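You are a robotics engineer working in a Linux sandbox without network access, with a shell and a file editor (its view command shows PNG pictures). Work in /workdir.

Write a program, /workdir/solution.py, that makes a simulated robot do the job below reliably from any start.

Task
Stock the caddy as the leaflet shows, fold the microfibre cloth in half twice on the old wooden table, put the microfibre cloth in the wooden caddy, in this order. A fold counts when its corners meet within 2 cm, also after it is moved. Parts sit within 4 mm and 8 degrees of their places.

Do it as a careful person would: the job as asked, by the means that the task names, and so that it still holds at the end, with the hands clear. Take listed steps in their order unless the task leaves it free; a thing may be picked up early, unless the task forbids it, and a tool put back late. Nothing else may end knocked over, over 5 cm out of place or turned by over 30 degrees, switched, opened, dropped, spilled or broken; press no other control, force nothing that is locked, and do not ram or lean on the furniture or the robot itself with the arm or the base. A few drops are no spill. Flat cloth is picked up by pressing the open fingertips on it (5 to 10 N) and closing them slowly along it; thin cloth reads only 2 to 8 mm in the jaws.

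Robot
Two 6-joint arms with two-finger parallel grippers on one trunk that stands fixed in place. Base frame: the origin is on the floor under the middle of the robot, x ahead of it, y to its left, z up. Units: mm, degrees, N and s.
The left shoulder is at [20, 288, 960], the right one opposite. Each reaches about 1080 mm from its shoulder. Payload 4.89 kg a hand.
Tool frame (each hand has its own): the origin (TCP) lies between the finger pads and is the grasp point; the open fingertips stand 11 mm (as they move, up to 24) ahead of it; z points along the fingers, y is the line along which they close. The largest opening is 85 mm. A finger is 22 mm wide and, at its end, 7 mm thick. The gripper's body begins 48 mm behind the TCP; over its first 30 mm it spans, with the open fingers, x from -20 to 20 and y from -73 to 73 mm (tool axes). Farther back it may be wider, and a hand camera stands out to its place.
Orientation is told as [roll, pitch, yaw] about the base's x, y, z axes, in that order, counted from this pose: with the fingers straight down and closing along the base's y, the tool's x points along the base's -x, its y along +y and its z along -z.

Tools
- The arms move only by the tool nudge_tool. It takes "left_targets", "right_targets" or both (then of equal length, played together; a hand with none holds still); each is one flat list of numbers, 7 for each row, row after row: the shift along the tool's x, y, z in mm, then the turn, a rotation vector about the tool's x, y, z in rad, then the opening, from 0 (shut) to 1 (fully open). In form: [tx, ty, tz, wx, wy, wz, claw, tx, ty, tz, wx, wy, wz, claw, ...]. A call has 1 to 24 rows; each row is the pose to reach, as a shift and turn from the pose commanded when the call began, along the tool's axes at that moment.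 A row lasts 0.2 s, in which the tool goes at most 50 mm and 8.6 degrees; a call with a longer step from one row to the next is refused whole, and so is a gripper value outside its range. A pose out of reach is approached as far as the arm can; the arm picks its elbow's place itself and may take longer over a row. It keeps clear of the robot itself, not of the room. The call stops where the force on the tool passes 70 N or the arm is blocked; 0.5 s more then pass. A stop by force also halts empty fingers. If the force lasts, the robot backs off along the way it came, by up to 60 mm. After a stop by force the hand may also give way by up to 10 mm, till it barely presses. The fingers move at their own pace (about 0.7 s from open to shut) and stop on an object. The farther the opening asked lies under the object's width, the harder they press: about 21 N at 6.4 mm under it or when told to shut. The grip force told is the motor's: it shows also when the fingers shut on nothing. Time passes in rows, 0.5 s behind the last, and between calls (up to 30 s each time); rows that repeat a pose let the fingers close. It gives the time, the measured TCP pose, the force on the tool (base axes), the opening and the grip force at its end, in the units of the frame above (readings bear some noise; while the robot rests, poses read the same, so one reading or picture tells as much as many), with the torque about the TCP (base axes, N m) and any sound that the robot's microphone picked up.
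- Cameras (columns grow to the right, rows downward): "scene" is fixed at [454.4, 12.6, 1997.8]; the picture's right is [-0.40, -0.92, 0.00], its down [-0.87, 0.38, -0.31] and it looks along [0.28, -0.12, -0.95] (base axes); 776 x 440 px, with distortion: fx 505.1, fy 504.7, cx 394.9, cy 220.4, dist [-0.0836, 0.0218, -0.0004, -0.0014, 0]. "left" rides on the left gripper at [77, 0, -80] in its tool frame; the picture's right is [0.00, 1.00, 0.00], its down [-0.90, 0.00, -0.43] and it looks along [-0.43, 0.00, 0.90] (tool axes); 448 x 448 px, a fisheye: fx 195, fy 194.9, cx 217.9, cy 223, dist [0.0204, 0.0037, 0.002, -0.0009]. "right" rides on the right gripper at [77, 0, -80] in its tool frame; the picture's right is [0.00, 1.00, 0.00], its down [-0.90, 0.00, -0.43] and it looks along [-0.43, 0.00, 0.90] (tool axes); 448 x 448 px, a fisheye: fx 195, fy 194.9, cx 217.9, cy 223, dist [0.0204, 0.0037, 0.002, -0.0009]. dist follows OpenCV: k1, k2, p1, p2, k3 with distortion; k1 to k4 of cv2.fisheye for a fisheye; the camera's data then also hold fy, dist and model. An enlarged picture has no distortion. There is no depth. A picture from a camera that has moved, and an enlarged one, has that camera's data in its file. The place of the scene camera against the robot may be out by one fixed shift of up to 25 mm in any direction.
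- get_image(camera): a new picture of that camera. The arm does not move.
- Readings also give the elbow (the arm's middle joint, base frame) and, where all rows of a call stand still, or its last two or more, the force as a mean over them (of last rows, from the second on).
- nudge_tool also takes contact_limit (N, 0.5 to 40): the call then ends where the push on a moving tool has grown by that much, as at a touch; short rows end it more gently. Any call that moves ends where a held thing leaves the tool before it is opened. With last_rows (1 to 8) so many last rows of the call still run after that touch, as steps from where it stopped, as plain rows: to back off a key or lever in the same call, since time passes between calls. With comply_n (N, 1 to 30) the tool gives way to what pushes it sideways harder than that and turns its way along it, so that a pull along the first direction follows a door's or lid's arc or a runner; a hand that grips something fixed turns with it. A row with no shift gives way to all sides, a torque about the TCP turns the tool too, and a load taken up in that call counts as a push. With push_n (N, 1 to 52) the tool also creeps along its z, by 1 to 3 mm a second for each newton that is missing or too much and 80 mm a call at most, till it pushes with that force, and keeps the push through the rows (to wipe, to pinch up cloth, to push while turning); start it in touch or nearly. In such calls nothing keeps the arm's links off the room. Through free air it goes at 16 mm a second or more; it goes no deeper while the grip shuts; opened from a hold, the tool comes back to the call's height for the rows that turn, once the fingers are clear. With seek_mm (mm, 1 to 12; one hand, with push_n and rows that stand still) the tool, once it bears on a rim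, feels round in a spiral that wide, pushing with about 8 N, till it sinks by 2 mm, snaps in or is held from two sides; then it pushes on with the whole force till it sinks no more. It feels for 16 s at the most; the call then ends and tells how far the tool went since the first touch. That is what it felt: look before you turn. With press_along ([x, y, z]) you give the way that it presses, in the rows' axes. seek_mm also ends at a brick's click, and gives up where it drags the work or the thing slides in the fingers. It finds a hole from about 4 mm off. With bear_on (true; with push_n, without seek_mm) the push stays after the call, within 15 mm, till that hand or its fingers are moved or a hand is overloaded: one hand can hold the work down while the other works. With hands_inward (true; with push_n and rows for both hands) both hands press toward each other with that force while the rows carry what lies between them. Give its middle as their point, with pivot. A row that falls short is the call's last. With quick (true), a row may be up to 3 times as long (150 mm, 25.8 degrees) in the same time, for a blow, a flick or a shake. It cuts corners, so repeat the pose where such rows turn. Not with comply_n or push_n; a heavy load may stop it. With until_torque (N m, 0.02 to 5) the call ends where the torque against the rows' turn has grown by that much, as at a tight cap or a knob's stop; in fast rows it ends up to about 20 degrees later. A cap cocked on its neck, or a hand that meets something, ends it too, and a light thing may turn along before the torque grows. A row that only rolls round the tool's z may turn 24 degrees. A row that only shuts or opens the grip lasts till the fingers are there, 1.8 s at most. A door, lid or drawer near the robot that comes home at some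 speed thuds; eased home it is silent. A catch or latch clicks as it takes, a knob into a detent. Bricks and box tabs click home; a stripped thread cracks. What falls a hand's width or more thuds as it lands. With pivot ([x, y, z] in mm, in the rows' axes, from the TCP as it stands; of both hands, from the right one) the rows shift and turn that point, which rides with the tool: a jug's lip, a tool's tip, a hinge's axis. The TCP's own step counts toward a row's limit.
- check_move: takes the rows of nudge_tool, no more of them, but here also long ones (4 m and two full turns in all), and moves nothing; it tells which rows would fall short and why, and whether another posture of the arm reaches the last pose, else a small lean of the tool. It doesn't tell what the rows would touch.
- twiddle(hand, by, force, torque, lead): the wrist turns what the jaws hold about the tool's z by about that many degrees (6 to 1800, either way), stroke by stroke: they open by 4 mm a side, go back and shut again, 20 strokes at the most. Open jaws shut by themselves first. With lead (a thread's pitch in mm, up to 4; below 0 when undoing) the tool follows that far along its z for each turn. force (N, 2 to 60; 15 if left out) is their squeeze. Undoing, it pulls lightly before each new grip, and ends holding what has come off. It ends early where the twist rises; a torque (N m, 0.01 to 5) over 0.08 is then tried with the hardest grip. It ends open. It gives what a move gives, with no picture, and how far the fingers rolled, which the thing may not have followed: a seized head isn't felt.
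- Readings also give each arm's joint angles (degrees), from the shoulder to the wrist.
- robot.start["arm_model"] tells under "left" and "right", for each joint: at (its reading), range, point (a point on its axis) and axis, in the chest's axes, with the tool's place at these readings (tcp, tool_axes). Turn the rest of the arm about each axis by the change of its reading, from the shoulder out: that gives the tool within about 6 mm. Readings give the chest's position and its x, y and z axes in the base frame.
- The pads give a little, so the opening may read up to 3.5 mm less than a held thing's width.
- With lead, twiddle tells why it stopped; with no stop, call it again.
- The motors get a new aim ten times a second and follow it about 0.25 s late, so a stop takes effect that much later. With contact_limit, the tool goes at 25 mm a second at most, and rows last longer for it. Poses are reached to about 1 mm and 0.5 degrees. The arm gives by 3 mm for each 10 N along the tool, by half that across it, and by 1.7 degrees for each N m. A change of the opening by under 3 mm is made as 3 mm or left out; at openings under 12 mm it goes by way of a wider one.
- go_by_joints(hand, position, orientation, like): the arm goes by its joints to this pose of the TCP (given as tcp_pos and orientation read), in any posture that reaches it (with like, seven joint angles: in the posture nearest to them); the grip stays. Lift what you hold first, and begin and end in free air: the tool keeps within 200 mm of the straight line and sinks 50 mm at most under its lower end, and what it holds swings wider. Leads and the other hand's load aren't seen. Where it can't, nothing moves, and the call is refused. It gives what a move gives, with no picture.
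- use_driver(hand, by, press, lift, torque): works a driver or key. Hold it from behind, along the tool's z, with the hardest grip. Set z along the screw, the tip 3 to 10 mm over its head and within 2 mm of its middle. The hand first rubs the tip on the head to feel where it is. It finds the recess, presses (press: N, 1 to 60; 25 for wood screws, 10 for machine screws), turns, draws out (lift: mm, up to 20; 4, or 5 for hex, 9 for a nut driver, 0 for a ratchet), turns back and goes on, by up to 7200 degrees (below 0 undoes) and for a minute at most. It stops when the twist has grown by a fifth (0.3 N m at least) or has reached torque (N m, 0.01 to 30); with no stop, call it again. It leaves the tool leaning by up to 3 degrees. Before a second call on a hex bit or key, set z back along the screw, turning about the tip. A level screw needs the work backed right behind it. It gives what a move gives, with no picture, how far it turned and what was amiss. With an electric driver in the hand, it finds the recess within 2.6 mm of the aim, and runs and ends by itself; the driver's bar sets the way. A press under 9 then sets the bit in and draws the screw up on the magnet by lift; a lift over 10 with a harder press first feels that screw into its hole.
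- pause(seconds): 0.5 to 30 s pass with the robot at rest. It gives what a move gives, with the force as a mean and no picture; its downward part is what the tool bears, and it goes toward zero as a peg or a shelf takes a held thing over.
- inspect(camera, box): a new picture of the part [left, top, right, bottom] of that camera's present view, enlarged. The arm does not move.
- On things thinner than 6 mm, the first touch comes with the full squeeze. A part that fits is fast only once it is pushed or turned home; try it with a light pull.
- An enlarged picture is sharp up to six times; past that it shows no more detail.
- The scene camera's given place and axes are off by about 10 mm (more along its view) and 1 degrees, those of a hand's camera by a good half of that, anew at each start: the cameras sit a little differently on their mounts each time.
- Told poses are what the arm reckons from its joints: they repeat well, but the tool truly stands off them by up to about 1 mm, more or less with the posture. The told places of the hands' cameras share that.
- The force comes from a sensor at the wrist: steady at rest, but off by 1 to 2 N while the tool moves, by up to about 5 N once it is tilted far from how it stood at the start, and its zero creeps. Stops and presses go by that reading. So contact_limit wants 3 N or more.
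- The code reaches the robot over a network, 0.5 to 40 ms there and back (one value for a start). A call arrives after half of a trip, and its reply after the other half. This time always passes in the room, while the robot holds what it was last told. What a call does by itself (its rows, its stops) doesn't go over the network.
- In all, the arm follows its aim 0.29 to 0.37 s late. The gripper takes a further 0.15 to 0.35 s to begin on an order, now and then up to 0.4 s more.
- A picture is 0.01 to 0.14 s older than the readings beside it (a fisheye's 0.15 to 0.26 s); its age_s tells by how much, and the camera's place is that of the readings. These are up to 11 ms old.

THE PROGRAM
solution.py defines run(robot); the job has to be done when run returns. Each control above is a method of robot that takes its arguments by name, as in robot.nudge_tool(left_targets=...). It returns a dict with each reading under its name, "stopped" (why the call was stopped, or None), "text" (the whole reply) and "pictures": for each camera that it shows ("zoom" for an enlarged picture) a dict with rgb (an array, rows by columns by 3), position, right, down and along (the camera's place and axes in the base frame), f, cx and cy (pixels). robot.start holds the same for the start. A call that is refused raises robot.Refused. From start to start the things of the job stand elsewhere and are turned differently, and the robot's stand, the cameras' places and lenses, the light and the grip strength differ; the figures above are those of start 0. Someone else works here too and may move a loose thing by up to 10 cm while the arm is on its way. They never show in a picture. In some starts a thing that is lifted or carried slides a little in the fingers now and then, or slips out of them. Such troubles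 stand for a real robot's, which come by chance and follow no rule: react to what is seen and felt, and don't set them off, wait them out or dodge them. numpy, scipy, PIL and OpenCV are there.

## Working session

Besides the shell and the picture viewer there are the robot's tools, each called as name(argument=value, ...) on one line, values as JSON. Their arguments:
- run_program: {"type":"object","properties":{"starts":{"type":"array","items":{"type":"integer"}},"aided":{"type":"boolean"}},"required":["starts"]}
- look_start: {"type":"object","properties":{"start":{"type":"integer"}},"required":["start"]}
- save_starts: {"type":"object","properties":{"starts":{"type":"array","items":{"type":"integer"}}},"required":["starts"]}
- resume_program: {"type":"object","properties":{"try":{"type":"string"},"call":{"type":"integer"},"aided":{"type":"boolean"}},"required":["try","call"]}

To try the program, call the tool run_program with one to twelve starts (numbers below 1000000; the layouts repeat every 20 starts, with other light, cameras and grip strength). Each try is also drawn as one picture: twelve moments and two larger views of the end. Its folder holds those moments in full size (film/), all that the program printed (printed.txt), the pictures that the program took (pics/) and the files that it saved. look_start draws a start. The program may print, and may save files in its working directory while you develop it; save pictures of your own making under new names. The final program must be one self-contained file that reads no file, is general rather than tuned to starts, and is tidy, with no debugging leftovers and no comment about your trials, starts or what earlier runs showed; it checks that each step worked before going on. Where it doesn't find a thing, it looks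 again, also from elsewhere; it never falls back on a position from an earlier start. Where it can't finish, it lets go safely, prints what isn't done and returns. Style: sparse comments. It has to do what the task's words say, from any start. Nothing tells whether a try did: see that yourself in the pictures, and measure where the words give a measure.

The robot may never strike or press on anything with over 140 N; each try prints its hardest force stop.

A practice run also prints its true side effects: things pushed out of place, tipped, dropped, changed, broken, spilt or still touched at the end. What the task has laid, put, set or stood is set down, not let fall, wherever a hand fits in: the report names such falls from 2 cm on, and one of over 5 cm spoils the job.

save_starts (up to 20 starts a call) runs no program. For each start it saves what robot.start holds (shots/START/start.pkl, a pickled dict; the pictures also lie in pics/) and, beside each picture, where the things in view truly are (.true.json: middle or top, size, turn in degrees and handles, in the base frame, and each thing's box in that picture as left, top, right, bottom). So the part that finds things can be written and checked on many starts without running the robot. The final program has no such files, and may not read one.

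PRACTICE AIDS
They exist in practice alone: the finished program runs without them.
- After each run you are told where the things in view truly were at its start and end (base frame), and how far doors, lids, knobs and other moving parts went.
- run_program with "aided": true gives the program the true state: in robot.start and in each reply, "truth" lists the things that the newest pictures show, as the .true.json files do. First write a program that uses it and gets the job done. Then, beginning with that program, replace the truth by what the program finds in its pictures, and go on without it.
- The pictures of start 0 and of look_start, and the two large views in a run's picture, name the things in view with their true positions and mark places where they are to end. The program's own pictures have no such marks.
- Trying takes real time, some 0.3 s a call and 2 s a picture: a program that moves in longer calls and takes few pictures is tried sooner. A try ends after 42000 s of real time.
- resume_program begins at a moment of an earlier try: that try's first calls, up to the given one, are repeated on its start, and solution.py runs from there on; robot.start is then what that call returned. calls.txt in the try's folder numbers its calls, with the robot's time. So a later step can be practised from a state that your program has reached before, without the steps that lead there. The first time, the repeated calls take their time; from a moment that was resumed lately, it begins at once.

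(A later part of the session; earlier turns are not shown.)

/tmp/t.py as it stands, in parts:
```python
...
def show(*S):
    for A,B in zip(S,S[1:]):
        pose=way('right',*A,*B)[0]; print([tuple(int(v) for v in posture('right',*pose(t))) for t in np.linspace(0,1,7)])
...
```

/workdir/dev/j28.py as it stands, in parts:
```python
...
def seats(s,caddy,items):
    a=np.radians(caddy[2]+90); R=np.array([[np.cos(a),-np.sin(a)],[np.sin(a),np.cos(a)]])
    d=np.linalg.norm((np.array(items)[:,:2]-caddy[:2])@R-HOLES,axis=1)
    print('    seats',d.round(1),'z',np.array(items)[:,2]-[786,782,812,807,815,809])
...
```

run_program(starts=[600,601,602,603,604,605,606,607,608,609,614,619])

```text
start 600: the program ran to its end; ended at 460 s after 221 calls; force stops 0; side effects: none; picture: runs/064_start600/film.png
truly, at the start (base frame, mm): wooden caddy middle [730.0, -178.0, 765.0], turned -90.0 degrees; orange screw jar middle [574.0, -337.0, 780.0], turned 13.0 degrees; green grease tub middle [591.0, -418.0, 776.0], turned -176.0 degrees; blue cleaner can middle [662.0, -322.0, 806.0], turned -71.0 degrees; yellow oil bottle middle [955.0, -360.0, 801.0], turned -166.0 degrees; small black torch middle [817.0, -436.0, 809.0], turned 41.0 degrees; red round brush middle [727.0, -393.0, 803.0], turned -77.0 degrees; microfibre cloth middle [700.0, 125.0, 753.0], its own corners [[553.0, 310.0, 754.0], [519.0, -11.0, 753.0], [839.0, -53.0, 754.0], [874.0, 269.0, 753.0]], 100% lying open; old wooden table top [890.0, 150.0, 750.0], turned -90.0 degrees; wooden caddy top [676.0, -178.0, 756.0], turned -90.0 degrees
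truly, at the end (base frame, mm): wooden caddy middle [730.0, -178.0, 765.0], turned -90.0 degrees; orange screw jar middle [849.0, -236.0, 786.0], turned 12.0 degrees; green grease tub middle [853.0, -120.0, 782.0], turned -176.0 degrees; blue cleaner can middle [805.0, -178.0, 812.0], turned -79.0 degrees; yellow oil bottle middle [798.0, -254.0, 807.0], turned -174.0 degrees; small black torch middle [868.0, -178.0, 815.0], turned 41.0 degrees; red round brush middle [799.0, -102.0, 809.0], turned -151.0 degrees; microfibre cloth middle [674.0, -171.0, 768.0], its own corners [[591.0, -246.0, 769.0], [601.0, -250.0, 777.0], [596.0, -253.0, 759.0], [595.0, -248.0, 765.0]], 27% lying open; old wooden table top [890.0, 150.0, 750.0], turned -90.0 degrees; wooden caddy top [676.0, -178.0, 756.0], turned -90.0 degrees; vice jaw middle [490.0, 630.0, 820.0], slid to 0.0 (shut 0.0, open 80.0); vice screw bar middle [415.0, 630.0, 796.0], turned to 0.0 degrees (shut 0.0, open 200.0)
truly, parts that move: vice jaw slides from 0 (shut) to 80 (open) mm: 0 at the start, 0 to 0 on the way, 0 at the end; vice screw bar turns from 0 (shut) to 200 (open) degrees: 0 at the start, 0 to 0 on the way, 0 at the end
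Done: the caddy is stocked, and the cloth lies in it, folded twice.

start 601: the program ran to its end; ended at 414 s after 202 calls; force stops 0; side effects: none; picture: runs/064_start601/film.png
truly, at the start (base frame, mm): wooden caddy middle [698.0, -45.0, 765.0], turned -90.0 degrees; orange screw jar middle [534.0, -260.0, 780.0], turned -48.0 degrees; green grease tub middle [734.0, -195.0, 776.0], turned 138.0 degrees; blue cleaner can middle [920.0, -193.0, 806.0], turned 117.0 degrees; yellow oil bottle middle [842.0, -246.0, 801.0], turned -49.0 degrees; small black torch middle [916.0, -115.0, 809.0], turned 91.0 degrees; red round brush middle [605.0, -225.0, 803.0], turned -70.0 degrees; microfibre cloth middle [760.0, 253.0, 753.0], its own corners [[575.0, 400.0, 754.0], [613.0, 79.0, 753.0], [934.0, 111.0, 754.0], [896.0, 432.0, 753.0]], 100% lying open; old wooden table top [890.0, 300.0, 750.0], turned -90.0 degrees; wooden caddy top [644.0, -45.0, 756.0], turned -90.0 degrees
truly, at the end (base frame, mm): wooden caddy middle [698.0, -45.0, 765.0], turned -90.0 degrees; orange screw jar middle [817.0, -103.0, 786.0], turned -48.0 degrees; green grease tub middle [819.0, 12.0, 782.0], turned 139.0 degrees; blue cleaner can middle [773.0, -45.0, 812.0], turned 132.0 degrees; yellow oil bottle middle [766.0, -121.0, 807.0], turned -86.0 degrees; small black torch middle [835.0, -44.0, 815.0], turned 83.0 degrees; red round brush middle [766.0, 31.0, 809.0], turned -138.0 degrees; microfibre cloth middle [644.0, -39.0, 768.0], its own corners [[559.0, -116.0, 768.0], [569.0, -118.0, 777.0], [571.0, -123.0, 759.0], [567.0, -117.0, 764.0]], 27% lying open; old wooden table top [890.0, 300.0, 750.0], turned -90.0 degrees; wooden caddy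 top [643.0, -45.0, 756.0], turned -90.0 degrees; vice jaw middle [490.0, 780.0, 820.0], slid to 0.0 (shut 0.0, open 80.0); vice screw bar middle [415.0, 780.0, 796.0], turned to 0.0 degrees (shut 0.0, open 200.0)
truly, parts that move: vice jaw slides from 0 (shut) to 80 (open) mm: 0 at the start, 0 to 0 on the way, 0 at the end; vice screw bar turns from 0 (shut) to 200 (open) degrees: 0 at the start, 0 to 0 on the way, 0 at the end
Done: the caddy is stocked, and the cloth lies in it, folded twice.

start 602: the program ran to its end; ended at 449 s after 215 calls; force stops 0; side effects: none; picture: runs/064_start602/film.png
truly, at the start (base frame, mm): wooden caddy middle [631.0, -246.0, 765.0], turned -91.0 degrees; orange screw jar middle [488.0, -464.0, 780.0], turned 3.0 degrees; green grease tub middle [612.0, -403.0, 776.0], turned -90.0 degrees; blue cleaner can middle [855.0, -442.0, 806.0], turned 109.0 degrees; yellow oil bottle middle [487.0, -388.0, 801.0], turned 18.0 degrees; small black torch middle [702.0, -410.0, 809.0], turned 39.0 degrees; red round brush middle [553.0, -385.0, 803.0], turned -89.0 degrees; microfibre cloth middle [661.0, 97.0, 753.0], its own corners [[479.0, 248.0, 754.0], [510.0, -73.0, 753.0], [832.0, -49.0, 754.0], [801.0, 273.0, 753.0]], 100% lying open; old wooden table top [840.0, 100.0, 750.0], turned -90.0 degrees; wooden caddy top [576.0, -245.0, 756.0], turned -91.0 degrees
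truly, at the end (base frame, mm): wooden caddy middle [631.0, -247.0, 765.0], turned -91.0 degrees; orange screw jar middle [750.0, -308.0, 786.0], turned -4.0 degrees; green grease tub middle [754.0, -193.0, 782.0], turned -89.0 degrees; blue cleaner can middle [708.0, -249.0, 812.0], turned 110.0 degrees; yellow oil bottle middle [699.0, -326.0, 807.0], turned -79.0 degrees; small black torch middle [768.0, -249.0, 815.0], turned 39.0 degrees; red round brush middle [701.0, -173.0, 809.0], turned -180.0 degrees; microfibre cloth middle [588.0, -232.0, 768.0], its own corners [[501.0, -314.0, 766.0], [512.0, -312.0, 776.0], [517.0, -308.0, 759.0], [510.0, -309.0, 764.0]], 27% lying open; old wooden table top [840.0, 100.0, 750.0], turned -90.0 degrees; wooden caddy top [576.0, -246.0, 756.0], turned -91.0 degrees; vice jaw middle [440.0, 580.0, 820.0], slid to 0.0 (shut 0.0, open 80.0); vice screw bar middle [365.0, 580.0, 796.0], turned to 0.0 degrees (shut 0.0, open 200.0); leaflet middle [1005.0, -156.0, 883.0], turned -101.0 degrees; tumbler middle [750.0, 450.0, 796.0], turned -90.0 degrees
truly, parts that move: vice jaw slides from 0 (shut) to 80 (open) mm: 0 at the start, 0 to 0 on the way, 0 at the end; vice screw bar turns from 0 (shut) to 200 (open) degrees: 0 at the start, 0 to 0 on the way, 0 at the end
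Done: the caddy is stocked, and the cloth lies in it, folded twice.

start 603: the program ran to its end; ended at 452 s after 217 calls; force stops 0; side effects: none; picture: runs/064_start603/film.png
truly, at the start (base frame, mm): wooden caddy middle [668.0, -184.0, 765.0], turned -92.0 degrees; orange screw jar middle [842.0, -378.0, 780.0], turned -126.0 degrees; green grease tub middle [531.0, -407.0, 776.0], turned -71.0 degrees; blue cleaner can middle [654.0, -363.0, 806.0], turned -85.0 degrees; yellow oil bottle middle [725.0, -339.0, 801.0], turned 103.0 degrees; small black torch middle [462.0, -405.0, 809.0], turned -10.0 degrees; red round brush middle [686.0, -415.0, 803.0], turned -128.0 degrees; microfibre cloth middle [697.0, 112.0, 753.0], its own corners [[503.0, 248.0, 754.0], [561.0, -70.0, 753.0], [879.0, -19.0, 754.0], [822.0, 299.0, 753.0]], 100% lying open; old wooden table top [840.0, 150.0, 750.0], turned -90.0 degrees; wooden caddy top [614.0, -182.0, 756.0], turned -92.0 degrees
truly, at the end (base frame, mm): wooden caddy middle [668.0, -184.0, 765.0], turned -93.0 degrees; orange screw jar middle [784.0, -248.0, 786.0], turned -126.0 degrees; green grease tub middle [792.0, -132.0, 782.0], turned -72.0 degrees; blue cleaner can middle [744.0, -188.0, 812.0], turned -86.0 degrees; yellow oil bottle middle [734.0, -263.0, 807.0], turned 24.0 degrees; small black torch middle [805.0, -190.0, 815.0], turned -10.0 degrees; red round brush middle [739.0, -112.0, 809.0], turned 147.0 degrees; microfibre cloth middle [618.0, -176.0, 768.0], its own corners [[527.0, -251.0, 768.0], [538.0, -251.0, 777.0], [537.0, -247.0, 759.0], [533.0, -245.0, 764.0]], 27% lying open; old wooden table top [840.0, 150.0, 750.0], turned -90.0 degrees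; wooden caddy top [613.0, -182.0, 756.0], turned -93.0 degrees; vice jaw middle [440.0, 630.0, 820.0], slid to 0.0 (shut 0.0, open 80.0); vice screw bar middle [365.0, 630.0, 796.0], turned to 0.0 degrees (shut 0.0, open 200.0); leaflet middle [1000.0, -1.0, 883.0], turned -100.0 degrees; tumbler middle [750.0, 500.0, 796.0], turned -90.0 degrees
truly, parts that move: vice jaw slides from 0 (shut) to 80 (open) mm: 0 at the start, 0 to 0 on the way, 0 at the end; vice screw bar turns from 0 (shut) to 200 (open) degrees: 0 at the start, 0 to 0 on the way, 0 at the end
Done: the caddy is stocked, and the cloth lies in it, folded twice.

start 604: the program ran to its end; ended at 466 s after 218 calls; force stops 0; side effects: none; picture: runs/064_start604/film.png
truly, at the start (base frame, mm): wooden caddy middle [690.0, -135.0, 765.0], turned -87.0 degrees; orange screw jar middle [495.0, -327.0, 780.0], turned 145.0 degrees; green grease tub middle [587.0, -296.0, 776.0], turned -70.0 degrees; blue cleaner can middle [974.0, -210.0, 806.0], turned -67.0 degrees; yellow oil bottle middle [783.0, -374.0, 801.0], turned -39.0 degrees; small black torch middle [868.0, -293.0, 809.0], turned 1.0 degrees; red round brush middle [705.0, -288.0, 803.0], turned -92.0 degrees; microfibre cloth middle [668.0, 205.0, 753.0], its own corners [[465.0, 327.0, 754.0], [546.0, 14.0, 753.0], [860.0, 88.0, 754.0], [779.0, 401.0, 753.0]], 100% lying open; old wooden table top [840.0, 200.0, 750.0], turned -90.0 degrees; wooden caddy top [636.0, -138.0, 756.0], turned -87.0 degrees
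truly, at the end (base frame, mm): wooden caddy middle [692.0, -138.0, 765.0], turned -87.0 degrees; orange screw jar middle [815.0, -191.0, 786.0], turned 145.0 degrees; green grease tub middle [811.0, -75.0, 782.0], turned -71.0 degrees; blue cleaner can middle [768.0, -135.0, 812.0], turned -58.0 degrees; yellow oil bottle middle [765.0, -212.0, 807.0], turned -77.0 degrees; small black torch middle [830.0, -130.0, 815.0], turned 1.0 degrees; red round brush middle [758.0, -59.0, 809.0], turned -162.0 degrees; microfibre cloth middle [642.0, -136.0, 768.0], its own corners [[558.0, -219.0, 767.0], [569.0, -216.0, 776.0], [570.0, -214.0, 759.0], [566.0, -217.0, 764.0]], 27% lying open; old wooden table top [840.0, 200.0, 750.0], turned -90.0 degrees; wooden caddy top [638.0, -141.0, 756.0], turned -87.0 degrees; vice jaw middle [440.0, 680.0, 820.0], slid to 0.0 (shut 0.0, open 80.0); vice screw bar middle [365.0, 680.0, 796.0], turned to 0.0 degrees (shut 0.0, open 200.0); tumbler middle [750.0, 550.0, 796.0], turned -90.0 degrees
truly, parts that move: vice jaw slides from 0 (shut) to 80 (open) mm: 0 at the start, 0 to 0 on the way, 0 at the end; vice screw bar turns from 0 (shut) to 200 (open) degrees: 0 at the start, 0 to 0 on the way, 0 at the end
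Done: the caddy is stocked, and the cloth lies in it, folded twice.

start 605: the program ran to its end; ended at 461 s after 223 calls; force stops 0; side effects: none; picture: runs/064_start605/film.png
truly, at the start (base frame, mm): wooden caddy middle [678.0, -143.0, 765.0], turned -90.0 degrees; orange screw jar middle [522.0, -328.0, 780.0], turned 2.0 degrees; green grease tub middle [644.0, -310.0, 776.0], turned -93.0 degrees; blue cleaner can middle [912.0, -334.0, 806.0], turned 153.0 degrees; yellow oil bottle middle [834.0, -379.0, 801.0], turned -28.0 degrees; small black torch middle [756.0, -325.0, 809.0], turned -168.0 degrees; red round brush middle [729.0, -376.0, 803.0], turned -82.0 degrees; microfibre cloth middle [680.0, 223.0, 753.0], its own corners [[509.0, 386.0, 754.0], [518.0, 63.0, 753.0], [841.0, 66.0, 754.0], [832.0, 389.0, 753.0]], 100% lying open; old wooden table top [840.0, 200.0, 750.0], turned -90.0 degrees; wooden caddy top [624.0, -143.0, 756.0], turned -90.0 degrees
truly, at the end (base frame, mm): wooden caddy middle [678.0, -143.0, 765.0], turned -90.0 degrees; orange screw jar middle [798.0, -201.0, 786.0], turned 2.0 degrees; green grease tub middle [799.0, -85.0, 782.0], turned -94.0 degrees; blue cleaner can middle [753.0, -143.0, 812.0], turned 153.0 degrees; yellow oil bottle middle [745.0, -219.0, 807.0], turned 84.0 degrees; small black torch middle [815.0, -143.0, 815.0], turned -169.0 degrees; red round brush middle [746.0, -68.0, 809.0], turned -164.0 degrees; microfibre cloth middle [626.0, -137.0, 768.0], its own corners [[541.0, -216.0, 769.0], [553.0, -217.0, 777.0], [549.0, -214.0, 759.0], [546.0, -211.0, 764.0]], 26% lying open; old wooden table top [840.0, 200.0, 750.0], turned -90.0 degrees; wooden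 caddy top [623.0, -143.0, 756.0], turned -90.0 degrees; vice jaw middle [440.0, 680.0, 820.0], slid to 0.0 (shut 0.0, open 80.0); vice screw bar middle [365.0, 680.0, 796.0], turned to 0.0 degrees (shut 0.0, open 200.0); tumbler middle [750.0, 550.0, 796.0], turned -90.0 degrees
truly, parts that move: vice jaw slides from 0 (shut) to 80 (open) mm: 0 at the start, 0 to 0 on the way, 0 at the end; vice screw bar turns from 0 (shut) to 200 (open) degrees: 0 at the start, 0 to 0 on the way, 0 at the end
Done: the caddy is stocked, and the cloth lies in it, folded twice.

start 606: the program ran to its end; ended at 439 s after 209 calls; force stops 0; side effects: none; picture: runs/064_start606/film.png
truly, at the start (base frame, mm): wooden caddy middle [722.0, -184.0, 765.0], turned -87.0 degrees; orange screw jar middle [534.0, -348.0, 780.0], turned 60.0 degrees; green grease tub middle [743.0, -342.0, 776.0], turned -72.0 degrees; blue cleaner can middle [561.0, -428.0, 806.0], turned -101.0 degrees; yellow oil bottle middle [938.0, -328.0, 801.0], turned 58.0 degrees; small black torch middle [796.0, -415.0, 809.0], turned -5.0 degrees; red round brush middle [677.0, -394.0, 803.0], turned -95.0 degrees; microfibre cloth middle [721.0, 116.0, 753.0], its own corners [[570.0, 298.0, 754.0], [543.0, -24.0, 753.0], [863.0, -59.0, 754.0], [892.0, 264.0, 753.0]], 100% lying open; old wooden table top [890.0, 150.0, 750.0], turned -90.0 degrees; wooden caddy top [668.0, -186.0, 756.0], turned -87.0 degrees; leaflet middle [1054.0, -37.0, 883.0], turned -92.0 degrees
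truly, at the end (base frame, mm): wooden caddy middle [722.0, -184.0, 765.0], turned -87.0 degrees; orange screw jar middle [845.0, -235.0, 786.0], turned 59.0 degrees; green grease tub middle [841.0, -121.0, 782.0], turned -72.0 degrees; blue cleaner can middle [797.0, -180.0, 812.0], turned -101.0 degrees; yellow oil bottle middle [795.0, -258.0, 807.0], turned 102.0 degrees; small black torch middle [860.0, -176.0, 815.0], turned -5.0 degrees; red round brush middle [788.0, -104.0, 809.0], turned -170.0 degrees; microfibre cloth middle [668.0, -184.0, 768.0], its own corners [[587.0, -268.0, 767.0], [599.0, -269.0, 777.0], [601.0, -268.0, 759.0], [593.0, -263.0, 763.0]], 27% lying open; old wooden table top [890.0, 150.0, 750.0], turned -90.0 degrees; wooden caddy top [668.0, -186.0, 756.0], turned -87.0 degrees; vice jaw middle [490.0, 630.0, 820.0], slid to 0.0 (shut 0.0, open 80.0); vice screw bar middle [415.0, 630.0, 796.0], turned to 0.0 degrees (shut 0.0, open 200.0); leaflet middle [1054.0, -37.0, 883.0], turned -92.0 degrees
truly, parts that move: vice jaw slides from 0 (shut) to 80 (open) mm: 0 at the start, 0 to 0 on the way, 0 at the end; vice screw bar turns from 0 (shut) to 200 (open) degrees: 0 at the start, 0 to 0 on the way, 0 at the end
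Done: the caddy is stocked, and the cloth lies in it, folded twice.

start 607: the program ran to its end; ended at 444 s after 209 calls; force stops 0; side effects: none; picture: runs/064_start607/film.png
truly, at the start (base frame, mm): wooden caddy middle [748.0, -131.0, 765.0], turned -89.0 degrees; orange screw jar middle [688.0, -296.0, 780.0], turned 10.0 degrees; green grease tub middle [828.0, -351.0, 776.0], turned 2.0 degrees; blue cleaner can middle [762.0, -304.0, 806.0], turned -98.0 degrees; yellow oil bottle middle [910.0, -368.0, 801.0], turned -10.0 degrees; small black torch middle [855.0, -276.0, 809.0], turned -133.0 degrees; red round brush middle [769.0, -367.0, 803.0], turned -93.0 degrees; microfibre cloth middle [753.0, 187.0, 753.0], its own corners [[569.0, 336.0, 754.0], [604.0, 15.0, 753.0], [926.0, 43.0, 754.0], [891.0, 365.0, 753.0]], 100% lying open; old wooden table top [940.0, 200.0, 750.0], turned -90.0 degrees; wooden caddy top [694.0, -132.0, 756.0], turned -89.0 degrees
truly, at the end (base frame, mm): wooden caddy middle [748.0, -131.0, 765.0], turned -89.0 degrees; orange screw jar middle [870.0, -185.0, 786.0], turned 26.0 degrees; green grease tub middle [869.0, -69.0, 782.0], turned 25.0 degrees; blue cleaner can middle [824.0, -128.0, 812.0], turned -109.0 degrees; yellow oil bottle middle [819.0, -205.0, 807.0], turned -17.0 degrees; small black torch middle [885.0, -127.0, 815.0], turned -118.0 degrees; red round brush middle [814.0, -53.0, 809.0], turned -161.0 degrees; microfibre cloth middle [695.0, -124.0, 768.0], its own corners [[605.0, -199.0, 765.0], [615.0, -204.0, 776.0], [622.0, -204.0, 759.0], [611.0, -192.0, 762.0]], 27% lying open; old wooden table top [940.0, 200.0, 750.0], turned -90.0 degrees; wooden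 caddy top [694.0, -132.0, 756.0], turned -89.0 degrees; vice jaw middle [540.0, 680.0, 820.0], slid to 0.0 (shut 0.0, open 80.0); vice screw bar middle [465.0, 680.0, 796.0], turned to 0.0 degrees (shut 0.0, open 200.0); leaflet middle [1087.0, -85.0, 883.0], turned -97.0 degrees
truly, parts that move: vice jaw slides from 0 (shut) to 80 (open) mm: 0 at the start, 0 to 0 on the way, 0 at the end; vice screw bar turns from 0 (shut) to 200 (open) degrees: 0 at the start, 0 to 0 on the way, 0 at the end
Done: the caddy is stocked, and the cloth lies in it, folded twice.

start 608: the program ran to its end; ended at 440 s after 204 calls; force stops 0; side effects: none; picture: runs/064_start608/film.png
truly, at the start (base frame, mm): wooden caddy middle [687.0, -43.0, 765.0], turned -90.0 degrees; orange screw jar middle [584.0, -208.0, 780.0], turned 5.0 degrees; green grease tub middle [775.0, -261.0, 776.0], turned -66.0 degrees; blue cleaner can middle [899.0, -132.0, 806.0], turned -12.0 degrees; yellow oil bottle middle [995.0, -226.0, 801.0], turned -85.0 degrees; small black torch middle [900.0, -206.0, 809.0], turned -12.0 degrees; red round brush middle [700.0, -234.0, 803.0], turned -113.0 degrees; microfibre cloth middle [721.0, 296.0, 753.0], its own corners [[572.0, 480.0, 754.0], [540.0, 158.0, 753.0], [860.0, 119.0, 754.0], [893.0, 441.0, 753.0]], 100% lying open; old wooden table top [890.0, 300.0, 750.0], turned -90.0 degrees; wooden caddy top [633.0, -42.0, 756.0], turned -90.0 degrees
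truly, at the end (base frame, mm): wooden caddy middle [687.0, -43.0, 765.0], turned -91.0 degrees; orange screw jar middle [806.0, -103.0, 786.0], turned 5.0 degrees; green grease tub middle [809.0, 12.0, 782.0], turned -65.0 degrees; blue cleaner can middle [762.0, -43.0, 812.0], turned -12.0 degrees; yellow oil bottle middle [754.0, -121.0, 807.0], turned -123.0 degrees; small black torch middle [824.0, -45.0, 815.0], turned -12.0 degrees; red round brush middle [756.0, 32.0, 809.0], turned 179.0 degrees; microfibre cloth middle [636.0, -40.0, 768.0], its own corners [[546.0, -117.0, 766.0], [557.0, -114.0, 776.0], [562.0, -115.0, 759.0], [554.0, -114.0, 763.0]], 26% lying open; old wooden table top [890.0, 300.0, 750.0], turned -90.0 degrees; wooden caddy top [632.0, -43.0, 756.0], turned -91.0 degrees; vice jaw middle [490.0, 780.0, 820.0], slid to 0.0 (shut 0.0, open 80.0); vice screw bar middle [415.0, 780.0, 796.0], turned to 0.0 degrees (shut 0.0, open 200.0)
truly, parts that move: vice jaw slides from 0 (shut) to 80 (open) mm: 0 at the start, 0 to 0 on the way, 0 at the end; vice screw bar turns from 0 (shut) to 200 (open) degrees: 0 at the start, 0 to 0 on the way, 0 at the end
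Done: the caddy is stocked, and the cloth lies in it, folded twice.

start 609: the program ran to its end; ended at 430 s after 207 calls; force stops 0; side effects: none; picture: runs/064_start609/film.png
truly, at the start (base frame, mm): wooden caddy middle [632.0, -158.0, 765.0], turned -90.0 degrees; orange screw jar middle [568.0, -312.0, 780.0], turned -98.0 degrees; green grease tub middle [712.0, -386.0, 776.0], turned 70.0 degrees; blue cleaner can middle [868.0, -179.0, 806.0], turned 130.0 degrees; yellow oil bottle middle [847.0, -265.0, 801.0], turned -93.0 degrees; small black torch middle [488.0, -312.0, 809.0], turned 94.0 degrees; red round brush middle [657.0, -316.0, 803.0], turned -118.0 degrees; microfibre cloth middle [659.0, 183.0, 753.0], its own corners [[518.0, 373.0, 754.0], [473.0, 52.0, 753.0], [792.0, 1.0, 754.0], [837.0, 321.0, 753.0]], 100% lying open; old wooden table top [840.0, 200.0, 750.0], turned -90.0 degrees; wooden caddy top [578.0, -157.0, 756.0], turned -90.0 degrees
truly, at the end (base frame, mm): wooden caddy middle [632.0, -158.0, 765.0], turned -90.0 degrees; orange screw jar middle [752.0, -217.0, 786.0], turned -99.0 degrees; green grease tub middle [755.0, -101.0, 782.0], turned 69.0 degrees; blue cleaner can middle [707.0, -158.0, 812.0], turned 145.0 degrees; yellow oil bottle middle [702.0, -234.0, 807.0], turned -130.0 degrees; small black torch middle [770.0, -157.0, 815.0], turned 94.0 degrees; red round brush middle [701.0, -82.0, 809.0], turned 159.0 degrees; microfibre cloth middle [582.0, -151.0, 768.0], its own corners [[495.0, -230.0, 767.0], [504.0, -229.0, 777.0], [509.0, -230.0, 759.0], [501.0, -224.0, 763.0]], 26% lying open; old wooden table top [840.0, 200.0, 750.0], turned -90.0 degrees; wooden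 caddy top [578.0, -157.0, 756.0], turned -90.0 degrees; vice jaw middle [440.0, 680.0, 820.0], slid to 0.0 (shut 0.0, open 80.0); vice screw bar middle [365.0, 680.0, 796.0], turned to 0.0 degrees (shut 0.0, open 200.0); tumbler middle [750.0, 550.0, 796.0], turned -90.0 degrees
truly, parts that move: vice jaw slides from 0 (shut) to 80 (open) mm: 0 at the start, 0 to 0 on the way, 0 at the end; vice screw bar turns from 0 (shut) to 200 (open) degrees: 0 at the start, 0 to 0 on the way, 0 at the end
Done: the caddy is stocked, and the cloth lies in it, folded twice.

start 614: the program ran to its end; ended at 455 s after 215 calls; force stops 0; side effects: none; picture: runs/064_start614/film.png
truly, at the start (base frame, mm): wooden caddy middle [731.0, -183.0, 765.0], turned -88.0 degrees; orange screw jar middle [677.0, -357.0, 780.0], turned 96.0 degrees; green grease tub middle [588.0, -339.0, 776.0], turned -100.0 degrees; blue cleaner can middle [584.0, -440.0, 806.0], turned -61.0 degrees; yellow oil bottle middle [835.0, -401.0, 801.0], turned -178.0 degrees; small black torch middle [1026.0, -310.0, 809.0], turned 103.0 degrees; red round brush middle [744.0, -370.0, 803.0], turned -79.0 degrees; microfibre cloth middle [796.0, 116.0, 753.0], its own corners [[600.0, 249.0, 754.0], [663.0, -68.0, 753.0], [981.0, -12.0, 754.0], [918.0, 305.0, 753.0]], 100% lying open; old wooden table top [940.0, 150.0, 750.0], turned -90.0 degrees; wooden caddy top [677.0, -185.0, 756.0], turned -88.0 degrees
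truly, at the end (base frame, mm): wooden caddy middle [731.0, -183.0, 765.0], turned -88.0 degrees; orange screw jar middle [854.0, -236.0, 786.0], turned 94.0 degrees; green grease tub middle [852.0, -120.0, 782.0], turned -100.0 degrees; blue cleaner can middle [808.0, -180.0, 812.0], turned -39.0 degrees; yellow oil bottle middle [804.0, -256.0, 807.0], turned -43.0 degrees; small black torch middle [870.0, -177.0, 815.0], turned 179.0 degrees; red round brush middle [796.0, -104.0, 809.0], turned 139.0 degrees; microfibre cloth middle [675.0, -181.0, 768.0], its own corners [[593.0, -263.0, 768.0], [605.0, -268.0, 777.0], [605.0, -266.0, 759.0], [601.0, -259.0, 764.0]], 27% lying open; old wooden table top [940.0, 150.0, 750.0], turned -90.0 degrees; wooden caddy top [677.0, -185.0, 756.0], turned -88.0 degrees; vice jaw middle [540.0, 630.0, 820.0], slid to 0.0 (shut 0.0, open 80.0); vice screw bar middle [465.0, 630.0, 796.0], turned to 0.0 degrees (shut 0.0, open 200.0)
truly, parts that move: vice jaw slides from 0 (shut) to 80 (open) mm: 0 at the start, 0 to 0 on the way, 0 at the end; vice screw bar turns from 0 (shut) to 200 (open) degrees: 0 at the start, 0 to 0 on the way, 0 at the end
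Done: the caddy is stocked, and the cloth lies in it, folded twice.

start 619: the program ran to its end; ended at 457 s after 217 calls; force stops 0; side effects: none; picture: runs/064_start619/film.png
truly, at the start (base frame, mm): wooden caddy middle [762.0, -96.0, 765.0], turned -91.0 degrees; orange screw jar middle [629.0, -278.0, 780.0], turned -50.0 degrees; green grease tub middle [830.0, -306.0, 776.0], turned -79.0 degrees; blue cleaner can middle [987.0, -277.0, 806.0], turned 95.0 degrees; yellow oil bottle middle [896.0, -319.0, 801.0], turned -89.0 degrees; small black torch middle [913.0, -247.0, 809.0], turned -14.0 degrees; red round brush middle [756.0, -322.0, 803.0], turned -90.0 degrees; microfibre cloth middle [772.0, 272.0, 753.0], its own corners [[642.0, 469.0, 754.0], [579.0, 152.0, 753.0], [895.0, 83.0, 754.0], [958.0, 400.0, 753.0]], 100% lying open; old wooden table top [940.0, 250.0, 750.0], turned -90.0 degrees; wooden caddy top [707.0, -95.0, 756.0], turned -91.0 degrees
truly, at the end (base frame, mm): wooden caddy middle [761.0, -96.0, 765.0], turned -92.0 degrees; orange screw jar middle [879.0, -157.0, 786.0], turned -64.0 degrees; green grease tub middle [884.0, -41.0, 782.0], turned -79.0 degrees; blue cleaner can middle [837.0, -99.0, 812.0], turned 95.0 degrees; yellow oil bottle middle [827.0, -174.0, 807.0], turned -172.0 degrees; small black torch middle [898.0, -99.0, 815.0], turned -30.0 degrees; red round brush middle [831.0, -22.0, 809.0], turned -158.0 degrees; microfibre cloth middle [707.0, -91.0, 768.0], its own corners [[620.0, -167.0, 768.0], [631.0, -169.0, 777.0], [631.0, -169.0, 759.0], [628.0, -166.0, 764.0]], 26% lying open; old wooden table top [940.0, 250.0, 750.0], turned -90.0 degrees; wooden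 caddy top [707.0, -95.0, 756.0], turned -92.0 degrees; vice jaw middle [540.0, 730.0, 820.0], slid to 0.0 (shut 0.0, open 80.0); vice screw bar middle [465.0, 730.0, 796.0], turned to 0.0 degrees (shut 0.0, open 200.0); leaflet middle [1104.0, 36.0, 883.0], turned -76.0 degrees
truly, parts that move: vice jaw slides from 0 (shut) to 80 (open) mm: 0 at the start, 0 to 0 on the way, 0 at the end; vice screw bar turns from 0 (shut) to 200 (open) degrees: 0 at the start, 0 to 0 on the way, 0 at the end
Done: the caddy is stocked, and the cloth lies in it, folded twice.
```

```bash
cd /workdir; cmp solution.py bak/solution_063.py && echo same; cat dev/j61.py | cut -c1-260; sed -n 1,40p dev/judge.py | cut -c1-200; ls runs/064_start607 runs/064_start607/film
```

```text
same
import numpy as np
exec(open('/workdir/dev/j28.py').read().split("\nR={")[0])
R={530:([647,-142,-94],[[764,-208,786],[773,-93,782],[722,-147,812],[710,-223,807],[784,-151,815],[720,-71,809]],[[505,-203,770],[516,-207,777],[511,-203,759],[508,-200,764]]),
531:([634,-137,-91],[[753,-199,786],[757,-83,782],[710,-140,812],[700,-215,807],[772,-140,815],[705,-64,809]],[[495,-206,769],[508,-207,777],[503,-205,759],[502,-207,765]]),
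532:([648,-145,-90],[[769,-203,786],[771,-88,782],[724,-145,812],[717,-221,807],[786,-144,815],[716,-70,809]],[[512,-211,769],[524,-218,777],[518,-216,759],[516,-214,764]]),
533:([653,-132,-90],[[773,-190,786],[775,-75,782],[729,-132,812],[722,-209,807],[791,-131,815],[721,-55,809]],[[512,-206,768],[525,-203,777],[524,-204,759],[521,-209,764]]),
534:([731,-183,-88],[[854,-237,786],[852,-121,782],[808,-181,812],[804,-256,807],[869,-176,815],[797,-105,809]],[[596,-262,767],[607,-263,777],[610,-263,759],[604,-258,764]]),
535:([641,-94,-90],[[762,-151,786],[764,-36,782],[718,-94,812],[711,-170,807],[779,-93,815],[710,-18,809]],[[505,-170,768],[515,-167,777],[516,-166,759],[512,-167,764]]),
536:([661,-150,-94],[[776,-216,786],[787,-100,782],[738,-155,812],[724,-230,807],[798,-159,815],[735,-78,809]],[[516,-210,767],[529,-212,776],[531,-215,759],[526,-212,764]]),
537:([696,-102,-90],[[815,-160,786],[818,-44,782],[772,-102,812],[765,-178,807],[833,-102,815],[764,-27,809]],[[558,-177,768],[569,-174,777],[571,-175,759],[568,-180,764]]),
538:([766,-142,-88],[[889,-195,786],[887,-80,782],[843,-140,812],[838,-216,807],[903,-136,815],[833,-63,809]],[[631,-218,766],[644,-223,777],[645,-220,759],[641,-218,763]]),
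539:([762,-96,-91],[[880,-158,786],[885,-42,782],[839,-98,812],[829,-175,807],[900,-99,815],[833,-23,809]],[[619,-174,767],[631,-171,776],[633,-170,759],[629,-174,764]]),
542:([630,-247,-91],[[750,-307,786],[752,-191,782],[705,-248,812],[698,-324,807],[767,-249,815],[699,-173,809]],[[486,-309,768],[503,-310,777],[496,-305,759],[492,-314,764]]),
547:([747,-131,-88],[[869,-187,786],[869,-70,782],[824,-129,812],[819,-206,807],[885,-127,815],[814,-53,809]],[[607,-212,767],[620,-211,777],[621,-208,759],[616,-210,764]])}
if __name__=='__main__':
    for s,(c,i,k) in R.items(): show(s,k); seats(s,np.array(c,float),i)
"""Corner distances from pasted end corners."""
import numpy as np
def show(s,c):
    c=np.array(c,float); D=c[:,None]-c[None]; H=np.linalg.norm(D[...,:2],axis=2); S=np.linalg.norm(D,axis=2)
    print(s,'plan max %.1f'%H.max(),' 3D max %.1f'%S.max(),' L1-L4',(c[2]-c[1]).astype(int),' L2-L3',(c[3]-c[0]).astype(int))
R={300:[[587,-248,768],[596,-252,777],[598,-252,759],[594,-244,764]],
301:[[557,-121,769],[564,-122,776],[568,-132,759],[564,-121,764]],
302:[[491,-315,768],[501,-316,777],[505,-327,759],[498,-318,764]],
303:[[529,-255,768],[537,-257,776],[525,-243,759],[537,-249,764]],
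304:[[553,-211,769],[562,-211,777],[560,-218,759],[558,-214,765]],
305:[[539,-217,769],[549,-217,777],[549,-226,759],[546,-221,764]],
306:[[587,-267,766],[595,-268,776],[605,-270,759],[594,-259,763]],
307:[[613,-212,767],[625,-211,777],[616,-203,759],[626,-210,764]],
308:[[549,-115,768],[559,-119,776],[559,-117,759],[553,-107,764]],
309:[[489,-232,769],[499,-232,777],[496,-236,759],[494,-232,764]],
314:[[594,-267,768],[606,-266,777],[604,-265,759],[600,-263,764]],
319:[[618,-170,766],[627,-168,776],[632,-170,759],[628,-167,764]]}
if __name__=='__main__':
    for s,c in R.items(): show(s,c)
runs/064_start607:
calls.txt
film
film.png
pics
printed.txt
solution.py

runs/064_start607/film:
00_0s.png
01_19s.png
02_57s.png
03_76s.png
04_101s.png
05_135s.png
06_176s.png
07_209s.png
08_253s.png
09_307s.png
10_384s.png
11_444s.png
```

View /workdir/runs/064_start607/film.png

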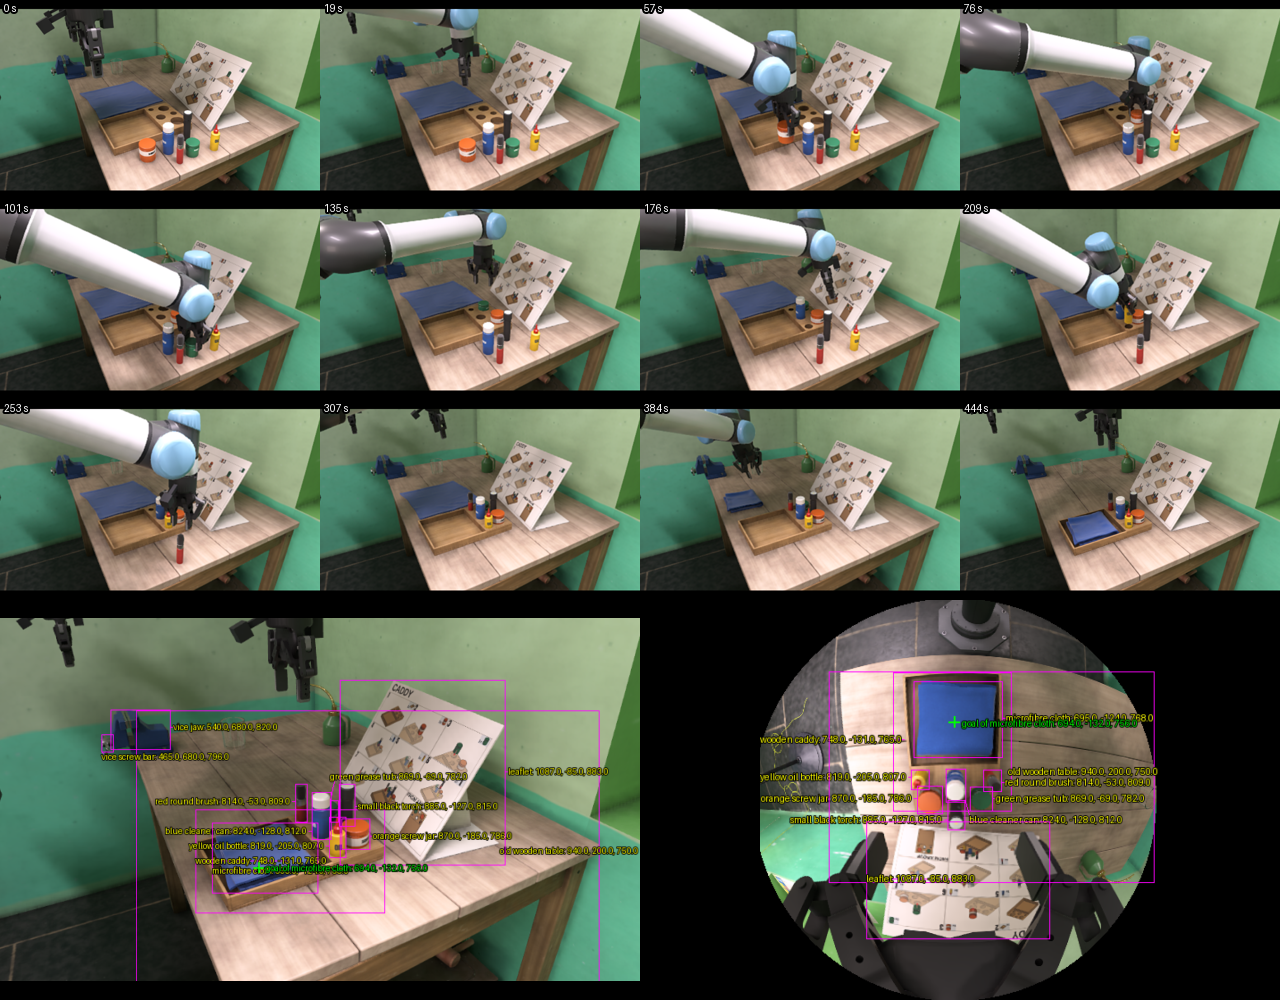

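```bash
cd /workdir && cat > dev/j64.py <<'EOF'
import numpy as np
exec(open('/workdir/dev/j28.py').read().split("\nR={")[0])
R={600:([730,-178,-90],[[849,-236,786],[853,-120,782],[805,-178,812],[798,-254,807],[868,-178,815],[799,-102,809]],[[591,-246,769],[601,-250,777],[596,-253,759],[595,-248,765]]),
601:([698,-45,-90],[[817,-103,786],[819,12,782],[773,-45,812],[766,-121,807],[835,-44,815],[766,31,809]],[[559,-116,768],[569,-118,777],[571,-123,759],[567,-117,764]]),
602:([631,-247,-91],[[750,-308,786],[754,-193,782],[708,-249,812],[699,-326,807],[768,-249,815],[701,-173,809]],[[501,-314,766],[512,-312,776],[517,-308,759],[510,-309,764]]),
603:([668,-184,-93],[[784,-248,786],[792,-132,782],[744,-188,812],[734,-263,807],[805,-190,815],[739,-112,809]],[[527,-251,768],[538,-251,777],[537,-247,759],[533,-245,764]]),
604:([692,-138,-87],[[815,-191,786],[811,-75,782],[768,-135,812],[765,-212,807],[830,-130,815],[758,-59,809]],[[558,-219,767],[569,-216,776],[570,-214,759],[566,-217,764]]),
605:([678,-143,-90],[[798,-201,786],[799,-85,782],[753,-143,812],[745,-219,807],[815,-143,815],[746,-68,809]],[[541,-216,769],[553,-217,777],[549,-214,759],[546,-211,764]]),
606:([722,-184,-87],[[845,-235,786],[841,-121,782],[797,-180,812],[795,-258,807],[860,-176,815],[788,-104,809]],[[587,-268,767],[599,-269,777],[601,-268,759],[593,-263,763]]),
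607:([748,-131,-89],[[870,-185,786],[869,-69,782],[824,-128,812],[819,-205,807],[885,-127,815],[814,-53,809]],[[605,-199,765],[615,-204,776],[622,-204,759],[611,-192,762]]),
608:([687,-43,-91],[[806,-103,786],[809,12,782],[762,-43,812],[754,-121,807],[824,-45,815],[756,32,809]],[[546,-117,766],[557,-114,776],[562,-115,759],[554,-114,763]]),
609:([632,-158,-90],[[752,-217,786],[755,-101,782],[707,-158,812],[702,-234,807],[770,-157,815],[701,-82,809]],[[495,-230,767],[504,-229,777],[509,-230,759],[501,-224,763]]),
614:([731,-183,-88],[[854,-236,786],[852,-120,782],[808,-180,812],[804,-256,807],[870,-177,815],[796,-104,809]],[[593,-263,768],[605,-268,777],[605,-266,759],[601,-259,764]]),
619:([761,-96,-92],[[879,-157,786],[884,-41,782],[837,-99,812],[827,-174,807],[898,-99,815],[831,-22,809]],[[620,-167,768],[631,-169,777],[631,-169,759],[628,-166,764]])}
for s,(c,i,k) in R.items(): show(s,k); seats(s,np.array(c,float),i)
EOF
python dev/j64.py; for d in runs/064_start*; do echo -n "$d: "; grep -c . $d/calls.txt | tr '\n' ' '; grep -ci -E "left the tool|thud|slip" $d/calls.txt | tr '\n' ' '; cat $d/printed.txt | tr '\n' ' '; echo; done; head -5 runs/064_start607/calls.txt | cut -c1-200
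```

```text
600 plan max 10.8  3D max 18.9  L1-L4 [ -5  -3 -18]  L2-L3 [ 4 -2 -4]
    seats [1. 1. 1. 1. 1. 0.] z [0 0 0 0 0 0]
601 plan max 13.9  3D max 18.8  L1-L4 [  2  -5 -18]  L2-L3 [ 8 -1 -4]
    seats [1.  1.4 1.  1.  1.  1. ] z [0 0 0 0 0 0]
602 plan max 17.1  3D max 18.5  L1-L4 [  5   4 -17]  L2-L3 [ 9  5 -2]
    seats [0.9 1.9 1.2 1.8 1.2 0.8] z [0 0 0 0 0 0]
603 plan max 11.0  3D max 18.5  L1-L4 [ -1   4 -18]  L2-L3 [ 6  6 -4]
    seats [0.8 1.  0.1 1.2 0.9 1.9] z [0 0 0 0 0 0]
604 plan max 13.0  3D max 17.1  L1-L4 [  1   2 -17]  L2-L3 [ 8  2 -3]
    seats [1.4 1.3 1.  1.7 0.3 1.2] z [0 0 0 0 0 0]
605 plan max 12.0  3D max 18.7  L1-L4 [ -4   3 -18]  L2-L3 [ 5  5 -5]
    seats [0.  1.  1.  2.  1.4 1.4] z [0 0 0 0 0 0]
606 plan max 14.0  3D max 18.1  L1-L4 [  2   1 -18]  L2-L3 [ 6  5 -4]
    seats [0.7 1.3 0.9 1.7 0.3 1.2] z [0 0 0 0 0 0]
607 plan max 17.7  3D max 18.9  L1-L4 [  7   0 -17]  L2-L3 [ 6  7 -3]
    seats [2.1 1.9 1.7 1.  1.1 1.8] z [0 0 0 0 0 0]
608 plan max 16.1  3D max 17.7  L1-L4 [  5  -1 -17]  L2-L3 [ 8  3 -3]
    seats [0.1 1.3 1.7 1.  1.2 1.3] z [0 0 0 0 0 0]
609 plan max 14.0  3D max 18.7  L1-L4 [  5  -1 -18]  L2-L3 [ 6  6 -4]
    seats [1.  1.4 1.  1.  0.  0. ] z [0 0 0 0 0 0]
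614 plan max 13.0  3D max 18.1  L1-L4 [  0   2 -18]  L2-L3 [ 8  4 -4]
    seats [1.3 1.3 1.1 1.5 1.1 1.5] z [0 0 0 0 0 0]
619 plan max 11.2  3D max 18.0  L1-L4 [  0   0 -18]  L2-L3 [ 8  1 -4]
    seats [1.2 1.6 0.4 0.5 1.3 1.7] z [0 0 0 0 0 0]
runs/064_start600: 221 0 Done: the caddy is stocked, and the cloth lies in it, folded twice. 
runs/064_start601: 202 0 Done: the caddy is stocked, and the cloth lies in it, folded twice. 
runs/064_start602: 215 0 Done: the caddy is stocked, and the cloth lies in it, folded twice. 
runs/064_start603: 217 0 Done: the caddy is stocked, and the cloth lies in it, folded twice. 
runs/064_start604: 218 0 Done: the caddy is stocked, and the cloth lies in it, folded twice. 
runs/064_start605: 223 0 Done: the caddy is stocked, and the cloth lies in it, folded twice. 
runs/064_start606: 209 0 Done: the caddy is stocked, and the cloth lies in it, folded twice. 
runs/064_start607: 209 0 Done: the caddy is stocked, and the cloth lies in it, folded twice. 
runs/064_start608: 204 0 Done: the caddy is stocked, and the cloth lies in it, folded twice. 
runs/064_start609: 207 0 Done: the caddy is stocked, and the cloth lies in it, folded twice. 
runs/064_start614: 215 0 Done: the caddy is stocked, and the cloth lies in it, folded twice. 
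runs/064_start619: 217 0 Done: the caddy is stocked, and the cloth lies in it, folded twice. 
1 2.5 s nudge_tool
2 4.8 s nudge_tool
3 4.8 s get_image
4 7.5 s nudge_tool
5 7.6 s get_image
```

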